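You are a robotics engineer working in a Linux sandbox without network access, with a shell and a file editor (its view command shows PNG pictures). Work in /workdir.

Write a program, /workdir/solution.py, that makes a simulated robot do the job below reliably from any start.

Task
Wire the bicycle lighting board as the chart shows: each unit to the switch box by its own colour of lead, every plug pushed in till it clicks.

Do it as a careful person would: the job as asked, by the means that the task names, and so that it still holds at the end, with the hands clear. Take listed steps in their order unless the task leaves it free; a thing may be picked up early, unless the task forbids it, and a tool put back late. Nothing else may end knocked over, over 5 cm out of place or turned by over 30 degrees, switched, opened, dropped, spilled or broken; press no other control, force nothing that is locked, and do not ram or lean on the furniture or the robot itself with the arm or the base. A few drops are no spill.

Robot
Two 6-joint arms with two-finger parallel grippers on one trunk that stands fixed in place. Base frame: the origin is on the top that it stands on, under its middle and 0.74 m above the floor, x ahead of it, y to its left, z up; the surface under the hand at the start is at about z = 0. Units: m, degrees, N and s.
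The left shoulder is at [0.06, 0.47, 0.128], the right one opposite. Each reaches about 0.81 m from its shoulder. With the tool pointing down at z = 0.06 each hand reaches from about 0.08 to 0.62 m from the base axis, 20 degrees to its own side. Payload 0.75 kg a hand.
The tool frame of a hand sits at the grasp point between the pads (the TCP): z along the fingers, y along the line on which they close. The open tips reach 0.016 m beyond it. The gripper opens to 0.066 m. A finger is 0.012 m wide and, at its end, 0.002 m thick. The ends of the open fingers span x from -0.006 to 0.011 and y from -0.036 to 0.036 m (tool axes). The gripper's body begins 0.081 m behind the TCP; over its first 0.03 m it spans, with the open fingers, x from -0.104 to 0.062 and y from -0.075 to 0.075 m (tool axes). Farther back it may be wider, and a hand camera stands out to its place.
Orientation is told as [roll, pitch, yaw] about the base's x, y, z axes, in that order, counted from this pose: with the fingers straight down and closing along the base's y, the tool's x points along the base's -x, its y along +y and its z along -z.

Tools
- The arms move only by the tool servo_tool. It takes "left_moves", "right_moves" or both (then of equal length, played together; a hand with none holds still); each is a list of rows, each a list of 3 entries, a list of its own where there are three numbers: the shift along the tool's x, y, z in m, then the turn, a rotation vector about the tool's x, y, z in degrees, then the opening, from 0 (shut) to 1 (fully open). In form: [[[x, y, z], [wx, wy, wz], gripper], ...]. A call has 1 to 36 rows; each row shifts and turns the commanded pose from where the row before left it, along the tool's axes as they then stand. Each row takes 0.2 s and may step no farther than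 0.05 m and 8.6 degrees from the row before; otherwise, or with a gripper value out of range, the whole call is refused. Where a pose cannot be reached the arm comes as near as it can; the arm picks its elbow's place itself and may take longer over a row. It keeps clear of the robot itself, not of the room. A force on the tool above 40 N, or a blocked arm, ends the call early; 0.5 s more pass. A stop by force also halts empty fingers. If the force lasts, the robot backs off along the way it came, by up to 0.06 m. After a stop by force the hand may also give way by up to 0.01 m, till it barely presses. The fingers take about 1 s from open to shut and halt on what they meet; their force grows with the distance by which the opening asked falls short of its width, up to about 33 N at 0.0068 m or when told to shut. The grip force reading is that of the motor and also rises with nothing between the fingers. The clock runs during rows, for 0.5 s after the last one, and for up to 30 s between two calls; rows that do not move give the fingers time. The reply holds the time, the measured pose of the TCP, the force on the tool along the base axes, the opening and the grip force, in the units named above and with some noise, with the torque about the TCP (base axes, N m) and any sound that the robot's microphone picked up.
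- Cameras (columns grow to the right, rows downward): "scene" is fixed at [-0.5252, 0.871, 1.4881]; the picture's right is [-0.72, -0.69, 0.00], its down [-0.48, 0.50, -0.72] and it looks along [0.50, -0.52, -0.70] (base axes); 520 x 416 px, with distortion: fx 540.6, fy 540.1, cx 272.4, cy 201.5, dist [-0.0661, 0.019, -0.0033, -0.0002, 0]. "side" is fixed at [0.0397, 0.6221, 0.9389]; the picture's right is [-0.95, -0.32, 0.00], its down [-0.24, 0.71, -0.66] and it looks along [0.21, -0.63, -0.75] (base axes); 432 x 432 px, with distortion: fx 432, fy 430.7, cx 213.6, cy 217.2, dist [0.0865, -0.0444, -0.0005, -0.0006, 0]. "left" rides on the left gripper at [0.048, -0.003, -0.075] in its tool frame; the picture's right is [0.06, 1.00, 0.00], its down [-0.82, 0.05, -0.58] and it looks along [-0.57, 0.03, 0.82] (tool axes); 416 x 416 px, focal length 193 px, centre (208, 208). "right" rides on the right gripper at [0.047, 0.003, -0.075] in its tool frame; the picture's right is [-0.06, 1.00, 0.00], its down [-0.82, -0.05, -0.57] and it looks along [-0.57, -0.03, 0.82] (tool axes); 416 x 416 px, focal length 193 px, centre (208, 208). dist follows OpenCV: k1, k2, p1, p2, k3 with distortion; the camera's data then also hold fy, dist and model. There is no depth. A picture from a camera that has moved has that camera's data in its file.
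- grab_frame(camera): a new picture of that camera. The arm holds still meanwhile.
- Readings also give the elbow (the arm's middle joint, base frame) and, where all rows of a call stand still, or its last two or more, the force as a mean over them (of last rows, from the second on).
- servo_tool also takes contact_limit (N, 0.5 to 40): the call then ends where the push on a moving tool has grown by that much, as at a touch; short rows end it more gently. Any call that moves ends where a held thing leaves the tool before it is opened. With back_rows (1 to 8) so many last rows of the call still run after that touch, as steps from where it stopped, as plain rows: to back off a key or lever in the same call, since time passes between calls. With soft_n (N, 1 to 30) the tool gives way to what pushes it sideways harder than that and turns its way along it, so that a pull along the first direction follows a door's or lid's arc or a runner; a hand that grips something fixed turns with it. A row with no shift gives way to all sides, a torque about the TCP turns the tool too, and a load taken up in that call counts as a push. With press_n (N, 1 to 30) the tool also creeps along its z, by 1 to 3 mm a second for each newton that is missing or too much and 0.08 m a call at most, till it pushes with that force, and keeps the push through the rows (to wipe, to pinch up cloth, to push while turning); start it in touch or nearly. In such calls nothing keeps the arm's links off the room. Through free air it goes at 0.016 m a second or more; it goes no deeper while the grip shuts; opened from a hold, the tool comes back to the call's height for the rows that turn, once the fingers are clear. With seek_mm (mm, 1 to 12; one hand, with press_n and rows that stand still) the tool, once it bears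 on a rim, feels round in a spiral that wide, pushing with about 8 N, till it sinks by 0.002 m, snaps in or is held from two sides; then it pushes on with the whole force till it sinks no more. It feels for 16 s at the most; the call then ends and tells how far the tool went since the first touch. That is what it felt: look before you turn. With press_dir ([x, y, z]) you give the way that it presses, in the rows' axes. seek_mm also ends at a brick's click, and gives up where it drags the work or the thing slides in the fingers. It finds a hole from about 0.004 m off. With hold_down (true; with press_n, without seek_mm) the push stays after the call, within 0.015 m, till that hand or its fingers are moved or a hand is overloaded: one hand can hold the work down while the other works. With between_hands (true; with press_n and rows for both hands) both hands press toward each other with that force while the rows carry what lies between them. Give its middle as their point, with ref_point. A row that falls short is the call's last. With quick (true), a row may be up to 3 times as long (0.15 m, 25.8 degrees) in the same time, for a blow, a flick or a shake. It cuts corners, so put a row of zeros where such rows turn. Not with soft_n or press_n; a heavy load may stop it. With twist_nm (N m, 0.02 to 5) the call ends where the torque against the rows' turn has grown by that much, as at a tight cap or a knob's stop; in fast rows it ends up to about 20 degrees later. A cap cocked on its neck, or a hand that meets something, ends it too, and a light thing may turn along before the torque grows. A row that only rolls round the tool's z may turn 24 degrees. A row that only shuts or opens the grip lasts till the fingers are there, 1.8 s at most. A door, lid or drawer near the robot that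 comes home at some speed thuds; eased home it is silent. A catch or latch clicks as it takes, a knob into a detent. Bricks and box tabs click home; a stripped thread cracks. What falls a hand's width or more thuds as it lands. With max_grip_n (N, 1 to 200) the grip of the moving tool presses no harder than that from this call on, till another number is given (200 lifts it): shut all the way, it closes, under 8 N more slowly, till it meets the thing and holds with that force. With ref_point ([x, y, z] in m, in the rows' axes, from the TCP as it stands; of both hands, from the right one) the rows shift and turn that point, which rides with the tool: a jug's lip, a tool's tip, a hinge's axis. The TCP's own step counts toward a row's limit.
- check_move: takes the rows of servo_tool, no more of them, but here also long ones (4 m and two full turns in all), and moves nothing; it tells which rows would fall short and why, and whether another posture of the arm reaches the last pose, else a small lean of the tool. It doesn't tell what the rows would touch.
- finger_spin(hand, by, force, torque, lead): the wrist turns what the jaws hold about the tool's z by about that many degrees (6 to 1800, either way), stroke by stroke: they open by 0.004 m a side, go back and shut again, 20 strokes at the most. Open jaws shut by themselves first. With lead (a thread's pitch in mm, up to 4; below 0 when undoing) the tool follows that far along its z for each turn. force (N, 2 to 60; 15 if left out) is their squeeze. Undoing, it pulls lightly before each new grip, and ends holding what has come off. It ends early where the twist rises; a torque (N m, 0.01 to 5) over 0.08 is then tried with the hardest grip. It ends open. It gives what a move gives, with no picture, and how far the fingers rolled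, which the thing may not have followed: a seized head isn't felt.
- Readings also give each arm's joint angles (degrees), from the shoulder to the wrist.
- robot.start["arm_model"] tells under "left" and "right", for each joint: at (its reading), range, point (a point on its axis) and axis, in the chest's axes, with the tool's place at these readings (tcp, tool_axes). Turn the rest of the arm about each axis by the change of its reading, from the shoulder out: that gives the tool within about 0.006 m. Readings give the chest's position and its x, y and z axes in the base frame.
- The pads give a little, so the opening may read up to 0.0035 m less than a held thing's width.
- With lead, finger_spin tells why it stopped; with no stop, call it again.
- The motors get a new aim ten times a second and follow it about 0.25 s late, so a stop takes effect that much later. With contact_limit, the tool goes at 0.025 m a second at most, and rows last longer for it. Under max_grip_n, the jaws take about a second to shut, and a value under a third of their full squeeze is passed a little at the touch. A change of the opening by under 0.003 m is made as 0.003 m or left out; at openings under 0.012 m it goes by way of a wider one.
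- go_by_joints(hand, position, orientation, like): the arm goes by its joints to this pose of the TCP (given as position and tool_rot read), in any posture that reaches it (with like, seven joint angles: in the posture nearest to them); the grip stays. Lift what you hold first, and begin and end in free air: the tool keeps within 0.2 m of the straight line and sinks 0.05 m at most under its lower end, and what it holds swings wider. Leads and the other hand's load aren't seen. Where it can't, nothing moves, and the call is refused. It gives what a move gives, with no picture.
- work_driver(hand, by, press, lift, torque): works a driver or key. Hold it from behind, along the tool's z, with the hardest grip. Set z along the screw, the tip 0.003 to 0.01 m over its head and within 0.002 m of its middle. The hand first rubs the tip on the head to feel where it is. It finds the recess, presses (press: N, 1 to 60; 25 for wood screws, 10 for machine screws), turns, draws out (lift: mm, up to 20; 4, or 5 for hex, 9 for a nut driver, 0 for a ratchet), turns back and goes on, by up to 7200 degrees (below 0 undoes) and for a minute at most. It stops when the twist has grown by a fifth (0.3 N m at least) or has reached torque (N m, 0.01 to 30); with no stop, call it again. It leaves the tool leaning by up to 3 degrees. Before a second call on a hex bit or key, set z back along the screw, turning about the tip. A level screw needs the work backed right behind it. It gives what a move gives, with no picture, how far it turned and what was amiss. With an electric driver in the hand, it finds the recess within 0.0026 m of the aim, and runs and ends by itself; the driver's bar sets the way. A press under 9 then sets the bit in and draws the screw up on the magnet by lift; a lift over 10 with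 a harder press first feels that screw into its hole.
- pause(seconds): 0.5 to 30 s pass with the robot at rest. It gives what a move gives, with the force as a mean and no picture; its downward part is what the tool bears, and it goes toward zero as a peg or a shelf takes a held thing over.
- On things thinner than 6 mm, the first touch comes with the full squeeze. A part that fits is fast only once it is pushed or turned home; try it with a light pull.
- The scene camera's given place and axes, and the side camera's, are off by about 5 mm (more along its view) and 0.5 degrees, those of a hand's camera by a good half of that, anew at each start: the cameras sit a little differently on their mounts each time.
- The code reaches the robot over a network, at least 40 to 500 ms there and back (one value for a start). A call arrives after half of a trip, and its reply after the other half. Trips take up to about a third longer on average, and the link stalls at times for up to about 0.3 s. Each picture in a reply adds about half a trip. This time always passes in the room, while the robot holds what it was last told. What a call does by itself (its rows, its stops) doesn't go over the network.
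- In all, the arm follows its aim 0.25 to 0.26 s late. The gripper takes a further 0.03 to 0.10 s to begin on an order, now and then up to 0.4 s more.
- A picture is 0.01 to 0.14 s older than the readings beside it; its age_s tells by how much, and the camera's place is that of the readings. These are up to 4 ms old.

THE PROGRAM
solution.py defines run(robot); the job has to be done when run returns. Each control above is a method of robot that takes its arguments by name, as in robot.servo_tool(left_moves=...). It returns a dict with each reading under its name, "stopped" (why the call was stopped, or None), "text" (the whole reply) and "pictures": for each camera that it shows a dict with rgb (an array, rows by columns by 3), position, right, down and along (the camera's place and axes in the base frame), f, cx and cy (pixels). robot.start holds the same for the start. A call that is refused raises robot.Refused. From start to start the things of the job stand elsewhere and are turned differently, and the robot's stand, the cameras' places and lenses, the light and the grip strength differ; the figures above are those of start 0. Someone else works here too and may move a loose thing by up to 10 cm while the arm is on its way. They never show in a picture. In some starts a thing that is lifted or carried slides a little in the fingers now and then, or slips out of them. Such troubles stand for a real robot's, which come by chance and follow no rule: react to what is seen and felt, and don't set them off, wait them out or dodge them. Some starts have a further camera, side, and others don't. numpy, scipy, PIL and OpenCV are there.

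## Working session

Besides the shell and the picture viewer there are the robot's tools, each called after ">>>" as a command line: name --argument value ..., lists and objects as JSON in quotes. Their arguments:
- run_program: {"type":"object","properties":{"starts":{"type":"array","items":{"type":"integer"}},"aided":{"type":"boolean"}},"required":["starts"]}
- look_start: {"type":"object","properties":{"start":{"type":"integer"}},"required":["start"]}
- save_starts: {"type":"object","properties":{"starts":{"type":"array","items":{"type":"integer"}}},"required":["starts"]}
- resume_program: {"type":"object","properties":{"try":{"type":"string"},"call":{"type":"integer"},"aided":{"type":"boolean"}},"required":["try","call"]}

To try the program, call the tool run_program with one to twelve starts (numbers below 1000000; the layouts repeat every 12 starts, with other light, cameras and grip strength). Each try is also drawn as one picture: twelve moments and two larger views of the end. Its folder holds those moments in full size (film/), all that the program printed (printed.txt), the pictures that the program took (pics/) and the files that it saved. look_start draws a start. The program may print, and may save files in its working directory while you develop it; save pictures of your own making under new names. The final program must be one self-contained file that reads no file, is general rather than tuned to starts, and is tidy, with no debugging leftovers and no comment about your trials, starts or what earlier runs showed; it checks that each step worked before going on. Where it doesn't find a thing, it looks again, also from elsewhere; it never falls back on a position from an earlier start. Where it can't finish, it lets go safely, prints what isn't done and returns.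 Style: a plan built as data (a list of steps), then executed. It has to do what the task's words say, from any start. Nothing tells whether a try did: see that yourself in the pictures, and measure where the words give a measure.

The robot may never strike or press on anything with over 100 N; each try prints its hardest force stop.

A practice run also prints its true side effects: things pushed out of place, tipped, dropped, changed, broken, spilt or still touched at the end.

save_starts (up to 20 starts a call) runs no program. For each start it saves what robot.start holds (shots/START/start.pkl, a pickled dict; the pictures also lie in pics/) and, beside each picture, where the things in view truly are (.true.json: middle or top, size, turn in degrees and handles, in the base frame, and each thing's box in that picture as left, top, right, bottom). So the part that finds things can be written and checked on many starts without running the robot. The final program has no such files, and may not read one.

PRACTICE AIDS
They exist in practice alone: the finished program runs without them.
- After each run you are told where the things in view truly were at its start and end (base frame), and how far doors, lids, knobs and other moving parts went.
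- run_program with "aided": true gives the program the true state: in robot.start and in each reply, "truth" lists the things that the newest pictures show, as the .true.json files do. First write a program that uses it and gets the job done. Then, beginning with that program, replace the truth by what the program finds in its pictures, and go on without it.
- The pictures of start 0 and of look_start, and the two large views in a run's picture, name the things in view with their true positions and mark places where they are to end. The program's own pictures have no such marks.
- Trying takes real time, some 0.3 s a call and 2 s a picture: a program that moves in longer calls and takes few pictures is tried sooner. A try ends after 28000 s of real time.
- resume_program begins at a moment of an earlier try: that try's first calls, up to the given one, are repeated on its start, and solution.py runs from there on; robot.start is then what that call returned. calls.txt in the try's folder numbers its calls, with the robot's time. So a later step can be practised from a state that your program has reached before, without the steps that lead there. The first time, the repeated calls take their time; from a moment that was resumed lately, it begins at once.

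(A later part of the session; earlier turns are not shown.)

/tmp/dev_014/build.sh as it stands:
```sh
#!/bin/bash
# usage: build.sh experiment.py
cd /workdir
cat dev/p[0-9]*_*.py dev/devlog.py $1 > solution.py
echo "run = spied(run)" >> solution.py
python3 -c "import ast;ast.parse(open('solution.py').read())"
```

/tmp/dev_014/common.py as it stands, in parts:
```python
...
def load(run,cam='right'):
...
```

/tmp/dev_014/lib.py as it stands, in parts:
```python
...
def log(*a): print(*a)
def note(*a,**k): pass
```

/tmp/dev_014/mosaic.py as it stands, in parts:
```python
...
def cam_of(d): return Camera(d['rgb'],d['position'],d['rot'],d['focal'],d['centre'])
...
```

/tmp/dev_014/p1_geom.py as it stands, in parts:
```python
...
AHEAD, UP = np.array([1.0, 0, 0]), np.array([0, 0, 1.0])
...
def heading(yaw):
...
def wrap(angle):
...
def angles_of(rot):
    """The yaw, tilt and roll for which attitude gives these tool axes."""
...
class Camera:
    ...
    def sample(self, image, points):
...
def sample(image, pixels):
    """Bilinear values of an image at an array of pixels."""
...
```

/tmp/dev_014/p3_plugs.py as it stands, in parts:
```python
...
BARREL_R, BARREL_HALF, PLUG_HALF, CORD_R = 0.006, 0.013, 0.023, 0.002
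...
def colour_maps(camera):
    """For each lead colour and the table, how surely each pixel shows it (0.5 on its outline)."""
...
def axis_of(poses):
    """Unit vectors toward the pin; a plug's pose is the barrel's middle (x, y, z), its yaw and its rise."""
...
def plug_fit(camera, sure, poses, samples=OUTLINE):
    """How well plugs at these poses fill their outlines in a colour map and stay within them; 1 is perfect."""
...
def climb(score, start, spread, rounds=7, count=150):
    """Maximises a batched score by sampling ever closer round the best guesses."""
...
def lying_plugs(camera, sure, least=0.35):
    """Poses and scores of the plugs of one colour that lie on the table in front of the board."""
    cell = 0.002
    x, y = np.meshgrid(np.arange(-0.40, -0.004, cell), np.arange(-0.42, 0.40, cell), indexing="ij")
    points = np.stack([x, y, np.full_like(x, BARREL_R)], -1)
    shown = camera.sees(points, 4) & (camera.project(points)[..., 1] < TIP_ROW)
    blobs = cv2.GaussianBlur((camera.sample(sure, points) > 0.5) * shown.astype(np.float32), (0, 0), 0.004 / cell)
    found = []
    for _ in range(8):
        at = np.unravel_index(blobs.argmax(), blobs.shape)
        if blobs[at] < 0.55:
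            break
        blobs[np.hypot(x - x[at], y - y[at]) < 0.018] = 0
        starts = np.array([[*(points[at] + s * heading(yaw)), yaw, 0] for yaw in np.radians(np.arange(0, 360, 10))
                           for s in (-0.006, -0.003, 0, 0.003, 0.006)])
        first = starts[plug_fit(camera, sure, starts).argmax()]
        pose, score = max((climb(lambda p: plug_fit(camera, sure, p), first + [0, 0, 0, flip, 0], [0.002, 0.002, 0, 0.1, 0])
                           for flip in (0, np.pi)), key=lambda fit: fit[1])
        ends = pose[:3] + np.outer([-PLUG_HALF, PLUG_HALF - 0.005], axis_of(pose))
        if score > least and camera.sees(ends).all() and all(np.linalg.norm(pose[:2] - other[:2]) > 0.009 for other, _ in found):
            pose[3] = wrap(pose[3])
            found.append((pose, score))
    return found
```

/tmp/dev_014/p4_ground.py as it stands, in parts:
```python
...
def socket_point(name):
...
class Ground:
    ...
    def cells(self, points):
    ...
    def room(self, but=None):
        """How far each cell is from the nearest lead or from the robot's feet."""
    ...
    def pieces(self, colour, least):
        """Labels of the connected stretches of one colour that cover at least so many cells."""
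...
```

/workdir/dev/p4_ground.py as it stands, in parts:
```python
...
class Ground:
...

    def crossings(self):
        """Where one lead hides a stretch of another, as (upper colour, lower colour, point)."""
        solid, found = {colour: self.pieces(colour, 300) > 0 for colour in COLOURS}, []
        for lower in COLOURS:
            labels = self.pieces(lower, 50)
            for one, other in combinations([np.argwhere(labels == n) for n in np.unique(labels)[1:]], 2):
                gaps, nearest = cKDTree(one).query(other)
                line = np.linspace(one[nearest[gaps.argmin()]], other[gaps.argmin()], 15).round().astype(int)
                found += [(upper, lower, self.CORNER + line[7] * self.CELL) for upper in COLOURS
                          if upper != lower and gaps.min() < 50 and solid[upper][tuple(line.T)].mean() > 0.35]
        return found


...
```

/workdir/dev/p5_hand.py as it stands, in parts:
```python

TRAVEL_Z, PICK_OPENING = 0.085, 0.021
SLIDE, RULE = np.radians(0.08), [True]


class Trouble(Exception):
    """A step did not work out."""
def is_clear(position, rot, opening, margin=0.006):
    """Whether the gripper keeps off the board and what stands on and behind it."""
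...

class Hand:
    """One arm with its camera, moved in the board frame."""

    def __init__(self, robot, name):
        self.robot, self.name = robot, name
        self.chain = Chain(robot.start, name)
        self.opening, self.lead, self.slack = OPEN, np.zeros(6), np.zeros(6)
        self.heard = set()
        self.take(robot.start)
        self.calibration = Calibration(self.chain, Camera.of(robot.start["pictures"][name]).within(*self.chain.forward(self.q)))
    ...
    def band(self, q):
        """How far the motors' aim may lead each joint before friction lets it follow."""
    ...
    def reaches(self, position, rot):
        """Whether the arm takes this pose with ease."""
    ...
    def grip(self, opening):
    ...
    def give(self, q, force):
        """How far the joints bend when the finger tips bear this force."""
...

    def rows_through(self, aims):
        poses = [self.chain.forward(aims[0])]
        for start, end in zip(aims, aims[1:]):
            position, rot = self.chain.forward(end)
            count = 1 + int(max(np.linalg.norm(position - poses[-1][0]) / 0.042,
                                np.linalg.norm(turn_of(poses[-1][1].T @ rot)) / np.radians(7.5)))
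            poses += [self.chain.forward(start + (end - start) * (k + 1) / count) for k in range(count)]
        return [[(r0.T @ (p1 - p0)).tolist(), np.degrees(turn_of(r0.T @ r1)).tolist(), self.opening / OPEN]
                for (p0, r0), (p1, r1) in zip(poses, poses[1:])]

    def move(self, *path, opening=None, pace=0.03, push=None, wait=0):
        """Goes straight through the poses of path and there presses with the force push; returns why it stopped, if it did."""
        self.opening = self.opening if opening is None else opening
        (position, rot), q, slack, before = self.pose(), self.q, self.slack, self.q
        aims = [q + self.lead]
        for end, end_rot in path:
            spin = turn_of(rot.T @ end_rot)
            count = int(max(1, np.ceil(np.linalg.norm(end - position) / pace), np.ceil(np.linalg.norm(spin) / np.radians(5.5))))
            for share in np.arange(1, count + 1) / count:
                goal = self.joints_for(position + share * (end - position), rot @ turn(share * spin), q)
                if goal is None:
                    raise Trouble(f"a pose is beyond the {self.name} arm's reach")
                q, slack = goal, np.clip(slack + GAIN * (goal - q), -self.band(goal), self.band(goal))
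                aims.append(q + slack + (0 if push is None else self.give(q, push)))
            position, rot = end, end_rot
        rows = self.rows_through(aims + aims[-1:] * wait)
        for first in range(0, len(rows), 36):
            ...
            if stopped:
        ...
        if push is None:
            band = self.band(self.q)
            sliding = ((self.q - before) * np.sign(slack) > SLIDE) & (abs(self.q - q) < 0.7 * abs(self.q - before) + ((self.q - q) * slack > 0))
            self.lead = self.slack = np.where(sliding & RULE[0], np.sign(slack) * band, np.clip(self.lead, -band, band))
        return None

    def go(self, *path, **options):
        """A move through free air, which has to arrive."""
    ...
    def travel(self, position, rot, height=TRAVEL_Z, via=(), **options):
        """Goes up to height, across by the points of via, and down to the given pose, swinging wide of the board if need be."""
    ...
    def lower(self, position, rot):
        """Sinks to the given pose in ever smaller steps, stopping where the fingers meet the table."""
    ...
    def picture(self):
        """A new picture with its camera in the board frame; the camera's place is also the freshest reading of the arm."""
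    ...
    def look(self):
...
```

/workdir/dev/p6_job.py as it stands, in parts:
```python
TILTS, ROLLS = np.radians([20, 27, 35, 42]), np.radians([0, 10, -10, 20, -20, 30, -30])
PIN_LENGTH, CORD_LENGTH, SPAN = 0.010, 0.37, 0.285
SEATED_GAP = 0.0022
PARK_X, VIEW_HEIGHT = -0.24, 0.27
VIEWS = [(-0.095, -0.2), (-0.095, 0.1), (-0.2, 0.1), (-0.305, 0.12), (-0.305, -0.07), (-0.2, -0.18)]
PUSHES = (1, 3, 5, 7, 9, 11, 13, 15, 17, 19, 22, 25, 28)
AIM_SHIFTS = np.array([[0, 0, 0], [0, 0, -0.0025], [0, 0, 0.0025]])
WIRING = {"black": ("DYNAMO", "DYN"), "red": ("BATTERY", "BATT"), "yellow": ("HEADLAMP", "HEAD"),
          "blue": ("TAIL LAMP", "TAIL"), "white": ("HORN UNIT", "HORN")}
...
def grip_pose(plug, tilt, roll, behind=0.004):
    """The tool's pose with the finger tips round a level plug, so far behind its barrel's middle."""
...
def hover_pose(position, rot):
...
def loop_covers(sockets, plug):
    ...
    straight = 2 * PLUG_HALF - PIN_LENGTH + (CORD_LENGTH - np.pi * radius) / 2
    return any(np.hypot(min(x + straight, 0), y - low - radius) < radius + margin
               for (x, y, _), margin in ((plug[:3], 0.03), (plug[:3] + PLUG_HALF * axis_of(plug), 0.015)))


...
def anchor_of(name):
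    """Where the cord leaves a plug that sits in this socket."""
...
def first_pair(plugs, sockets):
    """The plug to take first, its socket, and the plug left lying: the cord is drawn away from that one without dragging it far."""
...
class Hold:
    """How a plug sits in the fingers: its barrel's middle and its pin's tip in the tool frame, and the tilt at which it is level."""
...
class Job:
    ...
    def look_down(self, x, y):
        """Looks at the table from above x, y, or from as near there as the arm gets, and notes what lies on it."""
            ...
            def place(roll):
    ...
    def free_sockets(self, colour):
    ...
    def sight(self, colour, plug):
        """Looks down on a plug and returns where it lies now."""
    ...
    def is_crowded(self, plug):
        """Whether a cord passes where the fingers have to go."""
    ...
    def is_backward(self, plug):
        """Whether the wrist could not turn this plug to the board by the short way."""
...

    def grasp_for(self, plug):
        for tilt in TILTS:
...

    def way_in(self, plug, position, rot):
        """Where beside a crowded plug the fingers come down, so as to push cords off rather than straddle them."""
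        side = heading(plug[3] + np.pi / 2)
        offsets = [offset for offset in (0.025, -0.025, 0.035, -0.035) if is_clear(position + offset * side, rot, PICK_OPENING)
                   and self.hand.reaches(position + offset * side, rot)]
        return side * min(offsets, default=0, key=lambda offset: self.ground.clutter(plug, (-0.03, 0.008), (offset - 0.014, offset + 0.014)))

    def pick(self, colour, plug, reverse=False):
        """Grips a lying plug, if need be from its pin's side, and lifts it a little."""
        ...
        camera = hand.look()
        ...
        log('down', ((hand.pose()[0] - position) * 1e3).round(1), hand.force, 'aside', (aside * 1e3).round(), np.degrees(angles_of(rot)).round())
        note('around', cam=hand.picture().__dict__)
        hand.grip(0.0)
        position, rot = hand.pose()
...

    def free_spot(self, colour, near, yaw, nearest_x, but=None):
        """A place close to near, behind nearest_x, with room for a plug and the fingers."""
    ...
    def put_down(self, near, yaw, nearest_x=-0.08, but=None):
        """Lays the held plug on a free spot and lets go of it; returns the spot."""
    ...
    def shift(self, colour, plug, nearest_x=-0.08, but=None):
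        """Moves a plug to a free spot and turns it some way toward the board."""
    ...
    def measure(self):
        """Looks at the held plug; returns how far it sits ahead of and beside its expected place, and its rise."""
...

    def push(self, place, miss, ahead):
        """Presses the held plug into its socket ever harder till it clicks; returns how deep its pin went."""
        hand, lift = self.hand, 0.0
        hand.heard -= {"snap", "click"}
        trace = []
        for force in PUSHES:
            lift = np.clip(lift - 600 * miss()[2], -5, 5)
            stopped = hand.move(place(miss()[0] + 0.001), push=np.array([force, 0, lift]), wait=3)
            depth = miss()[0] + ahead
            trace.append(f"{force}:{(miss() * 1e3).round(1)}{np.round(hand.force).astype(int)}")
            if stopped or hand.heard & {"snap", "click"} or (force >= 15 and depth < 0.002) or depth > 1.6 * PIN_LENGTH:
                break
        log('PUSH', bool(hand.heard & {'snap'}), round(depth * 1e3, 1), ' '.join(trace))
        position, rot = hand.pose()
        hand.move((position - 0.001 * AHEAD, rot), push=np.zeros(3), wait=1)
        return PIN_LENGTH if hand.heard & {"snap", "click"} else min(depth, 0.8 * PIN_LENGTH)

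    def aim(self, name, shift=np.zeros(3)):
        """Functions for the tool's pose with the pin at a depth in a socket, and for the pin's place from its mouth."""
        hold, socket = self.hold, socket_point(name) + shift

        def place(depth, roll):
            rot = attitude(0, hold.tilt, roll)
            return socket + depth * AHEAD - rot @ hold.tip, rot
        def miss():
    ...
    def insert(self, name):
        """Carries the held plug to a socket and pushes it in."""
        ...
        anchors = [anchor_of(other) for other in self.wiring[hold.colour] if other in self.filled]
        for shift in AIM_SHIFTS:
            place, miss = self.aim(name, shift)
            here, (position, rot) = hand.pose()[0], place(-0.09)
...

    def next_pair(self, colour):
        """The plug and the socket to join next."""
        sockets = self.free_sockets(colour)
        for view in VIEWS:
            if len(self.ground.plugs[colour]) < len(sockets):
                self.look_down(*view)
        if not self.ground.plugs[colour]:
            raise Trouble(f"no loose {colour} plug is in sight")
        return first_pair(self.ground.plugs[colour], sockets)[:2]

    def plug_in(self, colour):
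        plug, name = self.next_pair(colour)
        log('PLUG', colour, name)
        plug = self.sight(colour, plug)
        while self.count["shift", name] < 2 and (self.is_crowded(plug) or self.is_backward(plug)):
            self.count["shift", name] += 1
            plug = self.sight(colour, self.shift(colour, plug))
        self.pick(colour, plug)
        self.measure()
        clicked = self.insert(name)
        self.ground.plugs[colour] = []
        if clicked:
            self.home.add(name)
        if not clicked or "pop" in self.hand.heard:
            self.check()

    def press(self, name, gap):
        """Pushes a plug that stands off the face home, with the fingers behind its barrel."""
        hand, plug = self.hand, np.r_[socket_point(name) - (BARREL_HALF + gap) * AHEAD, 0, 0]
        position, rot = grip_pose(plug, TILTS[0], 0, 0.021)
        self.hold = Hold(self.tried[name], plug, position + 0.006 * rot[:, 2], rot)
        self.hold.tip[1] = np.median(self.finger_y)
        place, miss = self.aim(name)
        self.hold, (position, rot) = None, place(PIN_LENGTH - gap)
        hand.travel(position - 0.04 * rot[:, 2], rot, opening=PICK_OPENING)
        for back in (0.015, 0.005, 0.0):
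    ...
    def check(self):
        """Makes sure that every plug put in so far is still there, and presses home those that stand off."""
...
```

```bash
cd /workdir; python3 - <<'E'
import pickle
for run,col,ks in [('015_start24','red',range(160,247)),('014_start18','red',range(243,256)),('014_start12','blue',range(255,300)),('014_start12','blue',range(935,1000)),('015_start23','black',range(117,150))]:
    st,C,N=pickle.load(open(f'/workdir/runs/{run}/log.pkl','rb')); last=None
    for k in ks:
        if C[k-1][0]=='grab_frame':
            cur=[(t['centre'],t['yaw'],t.get('tilt')) for t in C[k-1][2]['truth'] if t['name']==col+' plug' and 0.38<t['centre'][0]<0.3985]
            if cur and cur!=last: print(run,k,cur); last=cur
E
python3 dev/brief.py 015_start23 85 150 full | grep -E "PUSH|PRESS|SEAT|approach" | cut -c1-450
cat > dev/t24.py <<'E'
from mosaic import *
st,C,N=pickle.load(open('/workdir/runs/015_start24/log.pkl','rb'))
for n,kind,k in N:
    if kind=='down' and n in (262,364,366,374,900,902,910):
        cam=cam_of(k['cam']); sure=colour_maps(cam)['red']
        print(n,[((p[:2]*1e3).round(),round(np.degrees(p[3])),round(s,2)) for p,s in lying_plugs(cam,sure,0.1)],[(t['centre'],t['yaw'],t.get('tilt')) for t in C[n-1][2]['truth'] if t['name']=='red plug' and t['centre'][2]<0.03])
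E
python3 dev/t24.py
```

```text
015_start24 164 [([0.395, -0.016, 0.046], 91.0, 87)]
015_start24 190 [([0.394, -0.015, 0.047], 90.0, 86)]
015_start24 216 [([0.393, -0.016, 0.047], 91.0, 85)]
015_start24 242 [([0.384, -0.02, 0.01], 113.0, 68)]
014_start18 247 [([0.394, -0.12, 0.043], 93.0, 94)]
014_start12 264 [([0.395, -0.192, 0.044], 91.0, 93)]
014_start12 940 [([0.393, -0.191, 0.047], 91.0, 84)]
014_start12 968 [([0.394, -0.19, 0.047], 88.0, 84)]
014_start12 992 [([0.394, -0.191, 0.047], 89.0, 84)]
015_start23 121 [([0.395, 0.06, 0.044], 91.0, 94)]
106 approach DYNAMO [-3.2 0.4 0.7]
116 PUSH False 5.2 1:[-1.1 -0.3 -2.4][-6 -11 -1] 3:[0.1 0. -1.9][-9 -13 -3] 5:[1. 0.1 -2. ][-11 -14 -2] 7:[1.5 0.6 -1.3][-15 -16 -4] 9:[2.6 0.6 -1.2][-15 -11 -4] 11:[3.3 1.1 -0.9][-12 -6 -5] 13:[3.5 1.1 -0.8][-11 1 -5] 15:[4.1 0.7 0.3][-14 -3 -5] 17:[4.3 0.6 0.8][-16 0 -4] 19:[4.4 -0.4 1.3][-1 -2 1]
125 SEAT DYNAMO [(4.5, 0.71), (4.5, 0.74), (5.0, 0.71)]
131 PRESS DYNAMO 0.0045000000000000005 0.0054
141 PUSH True 10.7 1:[7.2 1. 0.2][-6 -11 1] 3:[7. 1.2 -0.1][-3 2 3] 5:[7. 1.4 -0.2][-10 -9 0] 7:[7. 1.5 -0.5][-6 4 3] 9:[7.1 1.7 -0.6][-10 -4 -3] 11:[7. 1.8 -0.7][-5 14 -1] 13:[7. 1.7 -0.6][-7 10 -4] 15:[7.2 1.7 -0.3][-8 7 -4] 17:[7.5 1.7 -0. ][-8 15 -3] 19:[10.7 0.6 1. ][-7 15 -2]
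146 SEAT DYNAMO [(-0.5, 0.69)]
262 [(array([-29., 136.]), 41, 0.57)] [([0.384, -0.02, 0.01], 113.0, 68)]
364 [(array([-8., 25.]), 0, 0.29), (array([-36., 117.]), 43, 0.56), (array([-85.,  90.]), 163, 0.26)] [([0.376, -0.038, 0.01], 74.0, 68)]
366 [(array([-112.,  313.]), 167, 0.22), (array([-83., 316.]), -94, 0.13), (array([-44., 317.]), -105, 0.21), (array([-111.,  328.]), 157, 0.23)] [([0.376, -0.038, 0.01], 74.0, 68)]
374 [(array([-77., 318.]), -96, 0.11), (array([-56., 354.]), 7, 0.22), (array([-56., 366.]), -2, 0.22), (array([-57., 338.]), 7, 0.23), (array([-57., 321.]), -15, 0.25)] [([0.376, -0.038, 0.01], 74.0, 68)]
900 [(array([-12.,  26.]), 0, 0.29), (array([-55., 107.]), 8, 0.61), (array([-95., 102.]), -165, 0.38)] [([0.358, -0.048, 0.006], -82.0, 90)]
902 [(array([-111.,  325.]), 171, 0.21), (array([-86., 318.]), -101, 0.12), (array([-105.,  305.]), -179, 0.15)] [([0.358, -0.048, 0.006], -82.0, 90)]
910 [(array([-76., 318.]), -89, 0.12), (array([-56., 366.]), 5, 0.23), (array([-56., 321.]), -18, 0.26), (array([-56., 350.]), 10, 0.22), (array([-58., 312.]), 3, 0.28)] [([0.358, -0.048, 0.006], -82.0, 90)]
```

```bash
cd /workdir; python3 - <<'E'
p='dev/p5_hand.py'; s=open(p).read()
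a=s.index("            band = self.band(self.q)\n"); b=s.index("        return None\n",a)
s=s[:a]+'''            band, sliding = self.band(self.q), (self.q - before) * np.sign(slack) > SLIDE
            self.lead = self.slack = np.where(sliding, np.sign(slack) * band, np.clip(self.lead, -band, band))
'''+s[b:]
s=s.replace("TRAVEL_Z, PICK_OPENING = 0.085, 0.021\nSLIDE, RULE = np.radians(0.08), [True]\n","TRAVEL_Z, PICK_OPENING = 0.085, 0.021\nSLIDE, STALL = np.radians(0.08), np.radians(7)\n")
s=s.replace('''class Hand:
''','''def spares(position, rot, points):
    """Whether the opened fingers keep off plugs at these points as they come down to this pose."""
    x, y, z = np.moveaxis((points[:, None] - position - np.outer([0, 0.02, 0.04], UP)) @ rot, -1, 0)
    back = 0.016 - z
    return not ((back > -0.007) & (abs(y) < PICK_OPENING / 2 + 0.009 + 0.4 * back) & (abs(x - 0.1 * back) < 0.015 + 0.2 * back)).any()


class Hand:
''')
s=s.replace('''    def rows_through(self''','''    def strength(self):
        """The hardest push toward the board that the arm keeps up before it counts as blocked."""
        return STALL / abs(self.give(self.q, AHEAD)).max()

    def rows_through(self''')
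open(p,'w').write(s)

p='dev/p3_plugs.py'; s=open(p).read()
s=s.replace('''    blobs = cv2.GaussianBlur((camera.sample(sure, points) > 0.5) * shown.astype(np.float32), (0, 0), 0.004 / cell)
    found = []
    for _ in range(8):
''','''    coloured = ((camera.sample(sure, points) > 0.5) & shown).astype(np.uint8)
    bulky = cv2.dilate(cv2.erode(coloured, np.ones((13, 13))), np.ones((21, 21)))
    blobs = cv2.GaussianBlur((coloured > bulky).astype(np.float32), (0, 0), 0.004 / cell)
    found = []
    for _ in range(12):
''').replace("np.arange(-0.42, 0.40, cell)","np.arange(-0.40, 0.31, cell)")
open(p,'w').write(s)

p='dev/p6_job.py'; s=open(p).read()
s=s.replace('''PUSHES = (1, 3, 5, 7, 9, 11, 13, 15, 17, 19, 22, 25, 28)
AIM_SHIFTS = np.array([[0, 0, 0], [0, 0, -0.0025], [0, 0, 0.0025]])
''','''# A push as (force, height of the hand): it grows, then rocks the plug down and up, and ends with the hardest.
PUSHES = ([(force, 0) for force in range(1, 20, 2)] + [(19, 0.001 * mm) for mm in (-1, -2, -3, -4, -2, 0, 1, 2, 3, 4, 2, 0)]
          + [(22, -0.001), (25, -0.001)])
AIM_HEIGHTS = (-0.0008, -0.0033, 0.0017)
''')
s=s.replace('''    return any(np.hypot(min(x + straight, 0), y - low - radius) < radius + margin
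               for (x, y, _), margin in ((plug[:3], 0.03), (plug[:3] + PLUG_HALF * axis_of(plug), 0.015)))
''','''    return any(np.hypot(min(x + straight - 0.015, 0), y - low - radius) < radius + margin
               for (x, y, _), margin in ((plug[:3], 0.045), (plug[:3] + PLUG_HALF * axis_of(plug), 0.03)))
''')
a=s.index('    def grasp_for(self'); b=s.index('    def way_in(self')
s=s[:a]+'''    def can_grip(self, position, rot):
        seated = np.array([socket_point(name) - back * AHEAD for name in self.filled for back in (0.006, 0.02, 0.034)]).reshape(-1, 3)
        return is_clear(position, rot, PICK_OPENING) and spares(position, rot, seated) and self.hand.reaches(position, rot)

    def grasp_for(self, plug):
        """The most upright pose from which the fingers get at a lying plug, or None."""
        poses = (grip_pose(plug, tilt, roll) for tilt in TILTS for roll in ROLLS[:5])
        return next((pose for pose in poses if self.can_grip(*pose) and self.can_grip(*hover_pose(*pose))), None)

'''+s[b:]
s=s.replace('''        offsets = [offset for offset in (0.025, -0.025, 0.035, -0.035) if is_clear(position + offset * side, rot, PICK_OPENING)
                   and self.hand.reaches(position + offset * side, rot)]
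''','''        offsets = [offset for offset in (0.025, -0.025, 0.035, -0.035) if self.can_grip(position + offset * side, rot)]
''')
a=s.index('    def pick(self'); b=s.index('    def free_spot(self')
s=s[:a]+'''    def hover(self, target):
        """Brings the hand over something that it is to grip, and looks."""
        pose = self.grasp_for(target)
        if pose is None:
            raise Trouble("a plug lies where the fingers cannot get at it")
        self.hand.travel(*hover_pose(*pose), opening=0.04)
        return self.hand.look()

    def take(self, colour, target, crowded=False):
        """Goes down from above, grips a plug or cord and lifts it a little."""
        hand, pose = self.hand, self.grasp_for(target)
        if pose is None:
            raise Trouble("a plug lies where the fingers cannot get at it")
        position, rot = pose[0] - pose[1][:, 1] * np.median(self.finger_y or [0]), pose[1]
        aside = self.way_in(target, position, rot) if crowded else np.zeros(3)
        hand.go((position + aside + 0.045 * UP, rot), (position + aside + 0.02 * UP, rot), opening=PICK_OPENING, pace=0.015, wait=1)
        hand.go((position + 0.02 * UP, rot), (position + 0.014 * UP, rot), pace=0.008, wait=1)
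        hand.lower(position, rot)
        log('down', ((hand.pose()[0] - position) * 1e3).round(1), hand.force, 'aside', (aside * 1e3).round(), np.degrees(angles_of(rot)).round())
        hand.grip(0.0)
        position, rot = hand.pose()
        self.hold = Hold(colour, target, position, rot)
        log('grip', hand.width, (self.hold.centre * 1e3).round(1), np.degrees(self.hold.tilt).round(1))
        hand.go((position + 0.02 * UP, rot), pace=0.01, wait=1)

    def pick(self, colour, plug, reverse=False):
        """Grips a lying plug, if need be from its pin's side."""
        flip, crowded = np.array([0, 0, 0, np.pi * reverse, 0]), self.is_crowded(plug)
        camera = self.hover(plug + flip)
        sure = colour_maps(camera)[colour]
        seen, score = climb(lambda poses: plug_fit(camera, sure, poses), plug, [0.003, 0.003, 0, 0.08, 0])
        log('hover', colour, (plug[:2] * 1e3).round(), round(np.degrees(plug[3])), ((seen - plug)[:2] * 1e3).round(1), round(np.degrees(seen[3] - plug[3])), round(score, 2))
        note('hover', cam=camera.__dict__, plug=plug, seen=seen, colour=colour)
        if score < 0.25:
            raise Trouble(f"a {colour} plug is no longer where it was")
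        self.ground.plugs[colour] = [each for each in self.ground.plugs[colour] if np.linalg.norm(each[:2] - plug[:2]) > 0.012]
        self.take(colour, seen + flip, crowded)
        if self.hand.width < 0.006:
            raise Trouble(f"the fingers missed a {colour} plug")

    def tug(self, colour, near):
        """Draws a lead back by its cord, taken close to a point, so that a plug that is hidden or hemmed in comes free."""
        self.look_down(near[0] - 0.03, near[1])
        for stretch in self.ground.stretches(colour, near):
            for target in (stretch, stretch + [0, 0, 0, np.pi, 0]):
                if target[0] < -0.06 and not self.is_backward(target) and self.grasp_for(target):
                    log('TUG', colour, (target[:2] * 1e3).round(), round(np.degrees(target[3])))
                    self.hover(target)
                    self.take(colour, target)
                    self.put_down(target, wrap(target[3]), max(target[0] - 0.09, -0.27), colour)
                    self.ground.plugs[colour] = []
                    return
        raise Trouble(f"the {colour} lead lies where the fingers cannot get at it")

'''+s[b:]
a=s.index('    def push(self'); b=s.index('    def aim(self')
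s=s[:a]+'''    def push(self, place, miss, ahead):
        """Presses the held plug into its socket till it clicks; returns how deep its pin went."""
        hand, lift = self.hand, 0.0
        hand.heard -= CLICKS
        trace = []
        for force, height in PUSHES:
            for _ in range(3 if 7 <= force <= 11 else 1):
                lift = np.clip(lift - 600 * (miss()[2] - height), -5, 5)
                position, rot = place(miss()[0] + 0.001)
                push = np.array([force if force > 20 else min(force, hand.strength()), 0, lift])
                stopped = hand.move((position + height * UP, rot), push=push, wait=3)
                trace.append(f"{force}:{(miss() * 1e3).round(1)}{np.round(hand.force).astype(int)}")
                if stopped or hand.heard & CLICKS or abs(miss()[2]) < 0.001:
                    break
            depth = miss()[0] + ahead
            if stopped or hand.heard & CLICKS or (force >= 13 and depth < 0.002) or depth > 1.5 * PIN_LENGTH:
                break
        log('PUSH', bool(hand.heard & {'snap'}), round(depth * 1e3, 1), ' '.join(trace))
        position, rot = hand.pose()
        hand.move((position - 0.001 * AHEAD, rot), push=np.zeros(3), wait=1)
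        return PIN_LENGTH if hand.heard & CLICKS else min(depth, 0.8 * PIN_LENGTH)

'''+s[b:]
s=s.replace("def aim(self, name, shift=np.zeros(3)):","def aim(self, name, height=AIM_HEIGHTS[0]):").replace("socket_point(name) + shift\n","socket_point(name) + height * UP\n")
s=s.replace("        for shift in AIM_SHIFTS:\n            place, miss = self.aim(name, shift)","        for height in AIM_HEIGHTS:\n            place, miss = self.aim(name, height)")
s=s.replace("SEATED_GAP = 0.0022\n",'SEATED_GAP, CLICKS = 0.0022, {"snap", "click"}\n')
a=s.index('    def next_pair(self'); b=s.index('    def press(self')
s=s[:a]+'''    def next_pair(self, colour):
        """The plug and the socket to join next."""
        sockets = self.free_sockets(colour)
        for view in VIEWS:
            if len(self.ground.plugs[colour]) < len(sockets):
                self.look_down(*view)
        if not self.ground.plugs[colour]:
            self.tug(colour, self.ground.far_end(colour, [anchor_of(name) for name in self.wiring[colour] if name in self.filled]))
            raise Trouble(f"no loose {colour} plug was in sight")
        return first_pair(self.ground.plugs[colour], sockets)[:2]

    def plug_in(self, colour):
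        """Puts the next plug of a lead into its socket; one that lies badly or has failed before is first laid anew."""
        plug, name = self.next_pair(colour)
        log('PLUG', colour, name)
        self.count["try", name] += 1
        plug = self.sight(colour, plug)
        if self.count["try", name] % 4 == 0 or not self.grasp_for(plug + [0, 0, 0, np.pi * self.is_backward(plug), 0]):
            self.tug(colour, plug[:3] - 0.07 * heading(plug[3]))
            raise Trouble(f"a {colour} plug had to be drawn clear")
        if self.count["try", name] > 1 and plug[0] > -0.17:
            plug = self.sight(colour, self.shift(colour, plug, -0.2))
        for _ in range(2):
            if self.is_crowded(plug) or self.is_backward(plug):
                plug = self.sight(colour, self.shift(colour, plug))
        self.pick(colour, plug)
        self.measure()
        clicked = self.insert(name)
        self.ground.plugs[colour] = []
        if clicked:
            self.home.add(name)
        if not clicked or "pop" in self.hand.heard:
            self.check()

'''+s[b:]
s=s.replace("        note('around', cam=hand.picture().__dict__)\n","")
open(p,'w').write(s)

p='dev/p4_ground.py'; s=open(p).read()
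s=s.replace('''    def crossings(self):''','''    def far_end(self, colour, anchors):
        """The point of a lead that lies farthest from these points, or from the board."""
        cord = self.points[self.pieces(colour, 150) > 0]
        if not len(cord):
            raise Trouble(f"the {colour} lead is not in sight")
        return cord[(np.linalg.norm(cord - anchors[0], axis=1) if anchors else -cord[:, 0]).argmax()]

    def stretches(self, colour, near):
        """Poses of straight stretches of a cord with room beside them, the nearest to a point first."""
        cord = self.points[self.pieces(colour, 150) > 0]
        cost = np.linalg.norm(cord - near, axis=1) + 5 * np.maximum(0.02 - self.room(colour)[self.cells(cord)], 0)
        for point in cord[np.argsort(cost)[::25]]:
            close = cord[np.linalg.norm(cord - point, axis=1) < 0.016, :2]
            _, spread, axes = np.linalg.svd(close - close.mean(0), full_matrices=False)
            if len(close) > 60 and spread[1] < 0.28 * spread[0]:
                yield np.r_[close.mean(0), BARREL_R, np.arctan2(*(axes[0] * np.sign(axes[0, 0]))[::-1]), 0]

    def crossings(self):''')
open(p,'w').write(s)
E
python3 dev/t24.py | cut -c1-150; python3 dev/t17.py | cut -c1-250; dev/build.sh dev/e0.py
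```

```text
262 [(array([-29., 136.]), 41, 0.57)] [([0.384, -0.02, 0.01], 113.0, 68)]
364 [(array([-8., 25.]), 0, 0.29), (array([-36., 117.]), 43, 0.56), (array([-85.,  90.]), 163, 0.26)] [([0.376, -0.038, 0.01], 74.0, 68)]
366 [(array([-83., 316.]), -94, 0.13), (array([-112.,  310.]), 165, 0.23), (array([-58., 309.]), -19, 0.19), (array([-84.,  84.]), 147, 0.21)] [([0.37
374 [(array([-9., 21.]), -2, 0.32), (array([-59., 311.]), -23, 0.18), (array([-36., 117.]), 43, 0.59), (array([-18.,  21.]), 173, 0.32)] [([0.376, -0.
900 [(array([-12.,  26.]), 0, 0.29), (array([-55., 107.]), 8, 0.61), (array([-95., 102.]), -165, 0.38)] [([0.358, -0.048, 0.006], -82.0, 90)]
902 [(array([-92., 307.]), -143, 0.11), (array([-66., 317.]), -98, 0.13), (array([-113.,  311.]), 162, 0.21), (array([-105.,  105.]), -44, 0.31)] [([0
910 [(array([-0., 23.]), 10, 0.33), (array([-77., 317.]), -74, 0.11), (array([-58., 312.]), 3, 0.28), (array([-55., 107.]), 8, 0.62), (array([-11.,  2
0 [('blue', 'black')] (blu 235) (blu 171) BLACK>DYN:0 (whi 15) RED>BATT:79 (whi -39) YELLOW>HEAD:0 BLUE>TAIL:54 WHITE>HORN:0
1 [] (blu 202) (blu 138) BLACK>DYNAMO:0 RED>BATT:45 (whi -8) (whi -70) YELLOW>HEAD:0 BLUE>TAIL:28 WHITE>HORN:0
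2 [('red', 'yellow')] (blu 217) (blu 154) BLACK>DYNAMO:0 RED>BATT:0 (yel -103) (yel -165) WHITE>HORN UNIT:0 YELLOW>HEAD:0 BLUE>TAIL:40
3 [('red', 'yellow')] (blu 193) (blu 135) BLACK>DYNAMO:0 (whi -3) RED>BATT:0 (whi -66) YELLOW>HEAD:0 BLUE>TAIL:22 WHITE>HORN:0
4 [] (blu 239) (blu 179) BLACK>DYNAMO:0 (whi 9) RED>BATT:20 (whi -54) YELLOW>HEAD:0 BLUE>TAIL:57 WHITE>HORN:0
5 [] (blu 197) (blu 140) BLACK>DYNAMO:0 (whi 7) RED>BATT:83 (whi -56) YELLOW>HEAD:0 BLUE>TAIL:25 WHITE>HORN:0
6 [('white', 'yellow')] (bla 113) (bla 49) (whi 1) RED>BATT:53 (whi -63) YELLOW>HEAD:0 BLUE>TAIL:7 BLACK>DYNAMO:0 WHITE>HORN:0
7 [] (blu 226) (blu 171) BLACK>DYNAMO:0 (whi -2) RED>BATT:68 WHITE>HORN:0 YELLOW>HEADLAMP:0 BLUE>TAIL:47
8 [] (blu 155) (blu 92) BLACK>DYNAMO:0 (whi 9) RED>BATT:29 (whi -55) YELLOW>HEAD:0 BLUE>TAIL:0 WHITE>HORN:0
9 [('white', 'yellow')] (bla 105) (bla 49) (whi 17) RED>BATT:0 (yel -99) WHITE>HORN:0 YELLOW>HEADLAMP:0 BLUE>TAIL:1 BLACK>DYNAMO:0
10 [('blue', 'black'), ('white', 'black')] (blu 145) (blu 82) (whi -12) (whi -70) BLACK>DYNAMO:0 RED>BATT:57 YELLOW>HEAD:0 BLUE>TAIL:0 WHITE>HORN:0
11 [] (bla 107) (bla 45) (blu 184) (whi -2) RED>BATT:81 (whi -66) YELLOW>HEAD:0 BLUE>TAIL:9 BLACK>DYNAMO:0 WHITE>HORN:0
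```

```bash
cd /workdir; ls; ls dev; wc -l dev/p*.py solution.py; cat dev/build.sh; cat dev/e0.py; cat dev/devlog.py
```

```text
dev
pics
runs
shots
solution.py
start0
a.png
b.png
ba.py
ba_004_start1.pkl
ba_004_start2.pkl
ba_004_start7.pkl
base.py
brief.py
build.sh
cal_004_start1.pkl
cal_004_start2.pkl
cal_004_start7.pkl
calls.py
common.py
devlog.py
e0.py
e1.py
e2.py
e20.py
e3.py
e4.py
e5.py
e6.py
f1.py
f2.py
fit.py
fric.py
g_004_start1.pkl
g_004_start2.pkl
g_004_start7.pkl
kba.py
kba_004_start1.pkl
kba_004_start2.pkl
kba_004_start7.pkl
last.sh
lib.py
m_left.png
m_right.png
m_scene.png
mont.py
mosaic.py
old_p4.py
old_p5.py
ortho_004_start1.png
ortho_004_start2.png
ortho_004_start7.png
p1_geom.py
p2_board.py
p3_plugs.py
p4_ground.py
p5_hand.py
p6_job.py
pics.py
sfm.py
t0.py
t1.py
t10.py
t11.py
t12.py
t13.py
t14.py
t15.py
t16.py
t17.py
t18.py
t19.py
t2.py
t20.py
t21.py
t22.py
t23.py
t24.py
t3.py
t4.py
t5.py
t6.py
t7.py
t8.py
t9.py
tr_004_start1.pkl
tr_004_start2.pkl
tr_004_start7.pkl
   155 dev/p1_geom.py
   146 dev/p2_board.py
   118 dev/p3_plugs.py
   111 dev/p4_ground.py
   185 dev/p5_hand.py
   525 dev/p6_job.py
    15 dev/pics.py
  1271 solution.py
  2526 total
#!/bin/bash
# usage: build.sh experiment.py
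cd /workdir
cat dev/p[0-9]*_*.py dev/devlog.py $1 > solution.py
echo "run = spied(run)" >> solution.py
python3 -c "import ast;ast.parse(open('solution.py').read())"



import pickle, time
np.set_printoptions(precision=3, suppress=True, linewidth=200)
LOGF = []
CALLS = []
NOTES = []
def log(*a):
    LOGF.append(f"[{len(CALLS)}] " + ' '.join(str(x) for x in a))
def note(kind, **k):
    NOTES.append((len(CALLS), kind, k))
class Spy:
    def __init__(s, r): s.r = r; s.start = r.start; s.Refused = r.Refused
    def __getattr__(s, n):
        def f(**k):
            r = getattr(s.r, n)(**k); CALLS.append((n, k, r))
            t = r.get('text', '')
            extra = [l for l in t.split('\n') if l and not l.startswith(('time_s', 'left', 'right', 'chest', 'stops so far'))]
            if n != 'grab_frame' and extra: log('  TEXT', ' | '.join(extra)[:400])
            return r
        return f
def spied(body):
    def run(robot):
        try:
            body(Spy(robot))
        finally:
            open('log.txt', 'w').write('\n'.join(LOGF) + '\n')
            pickle.dump((robot.start, CALLS, NOTES), open('log.pkl', 'wb'))
    return run
```

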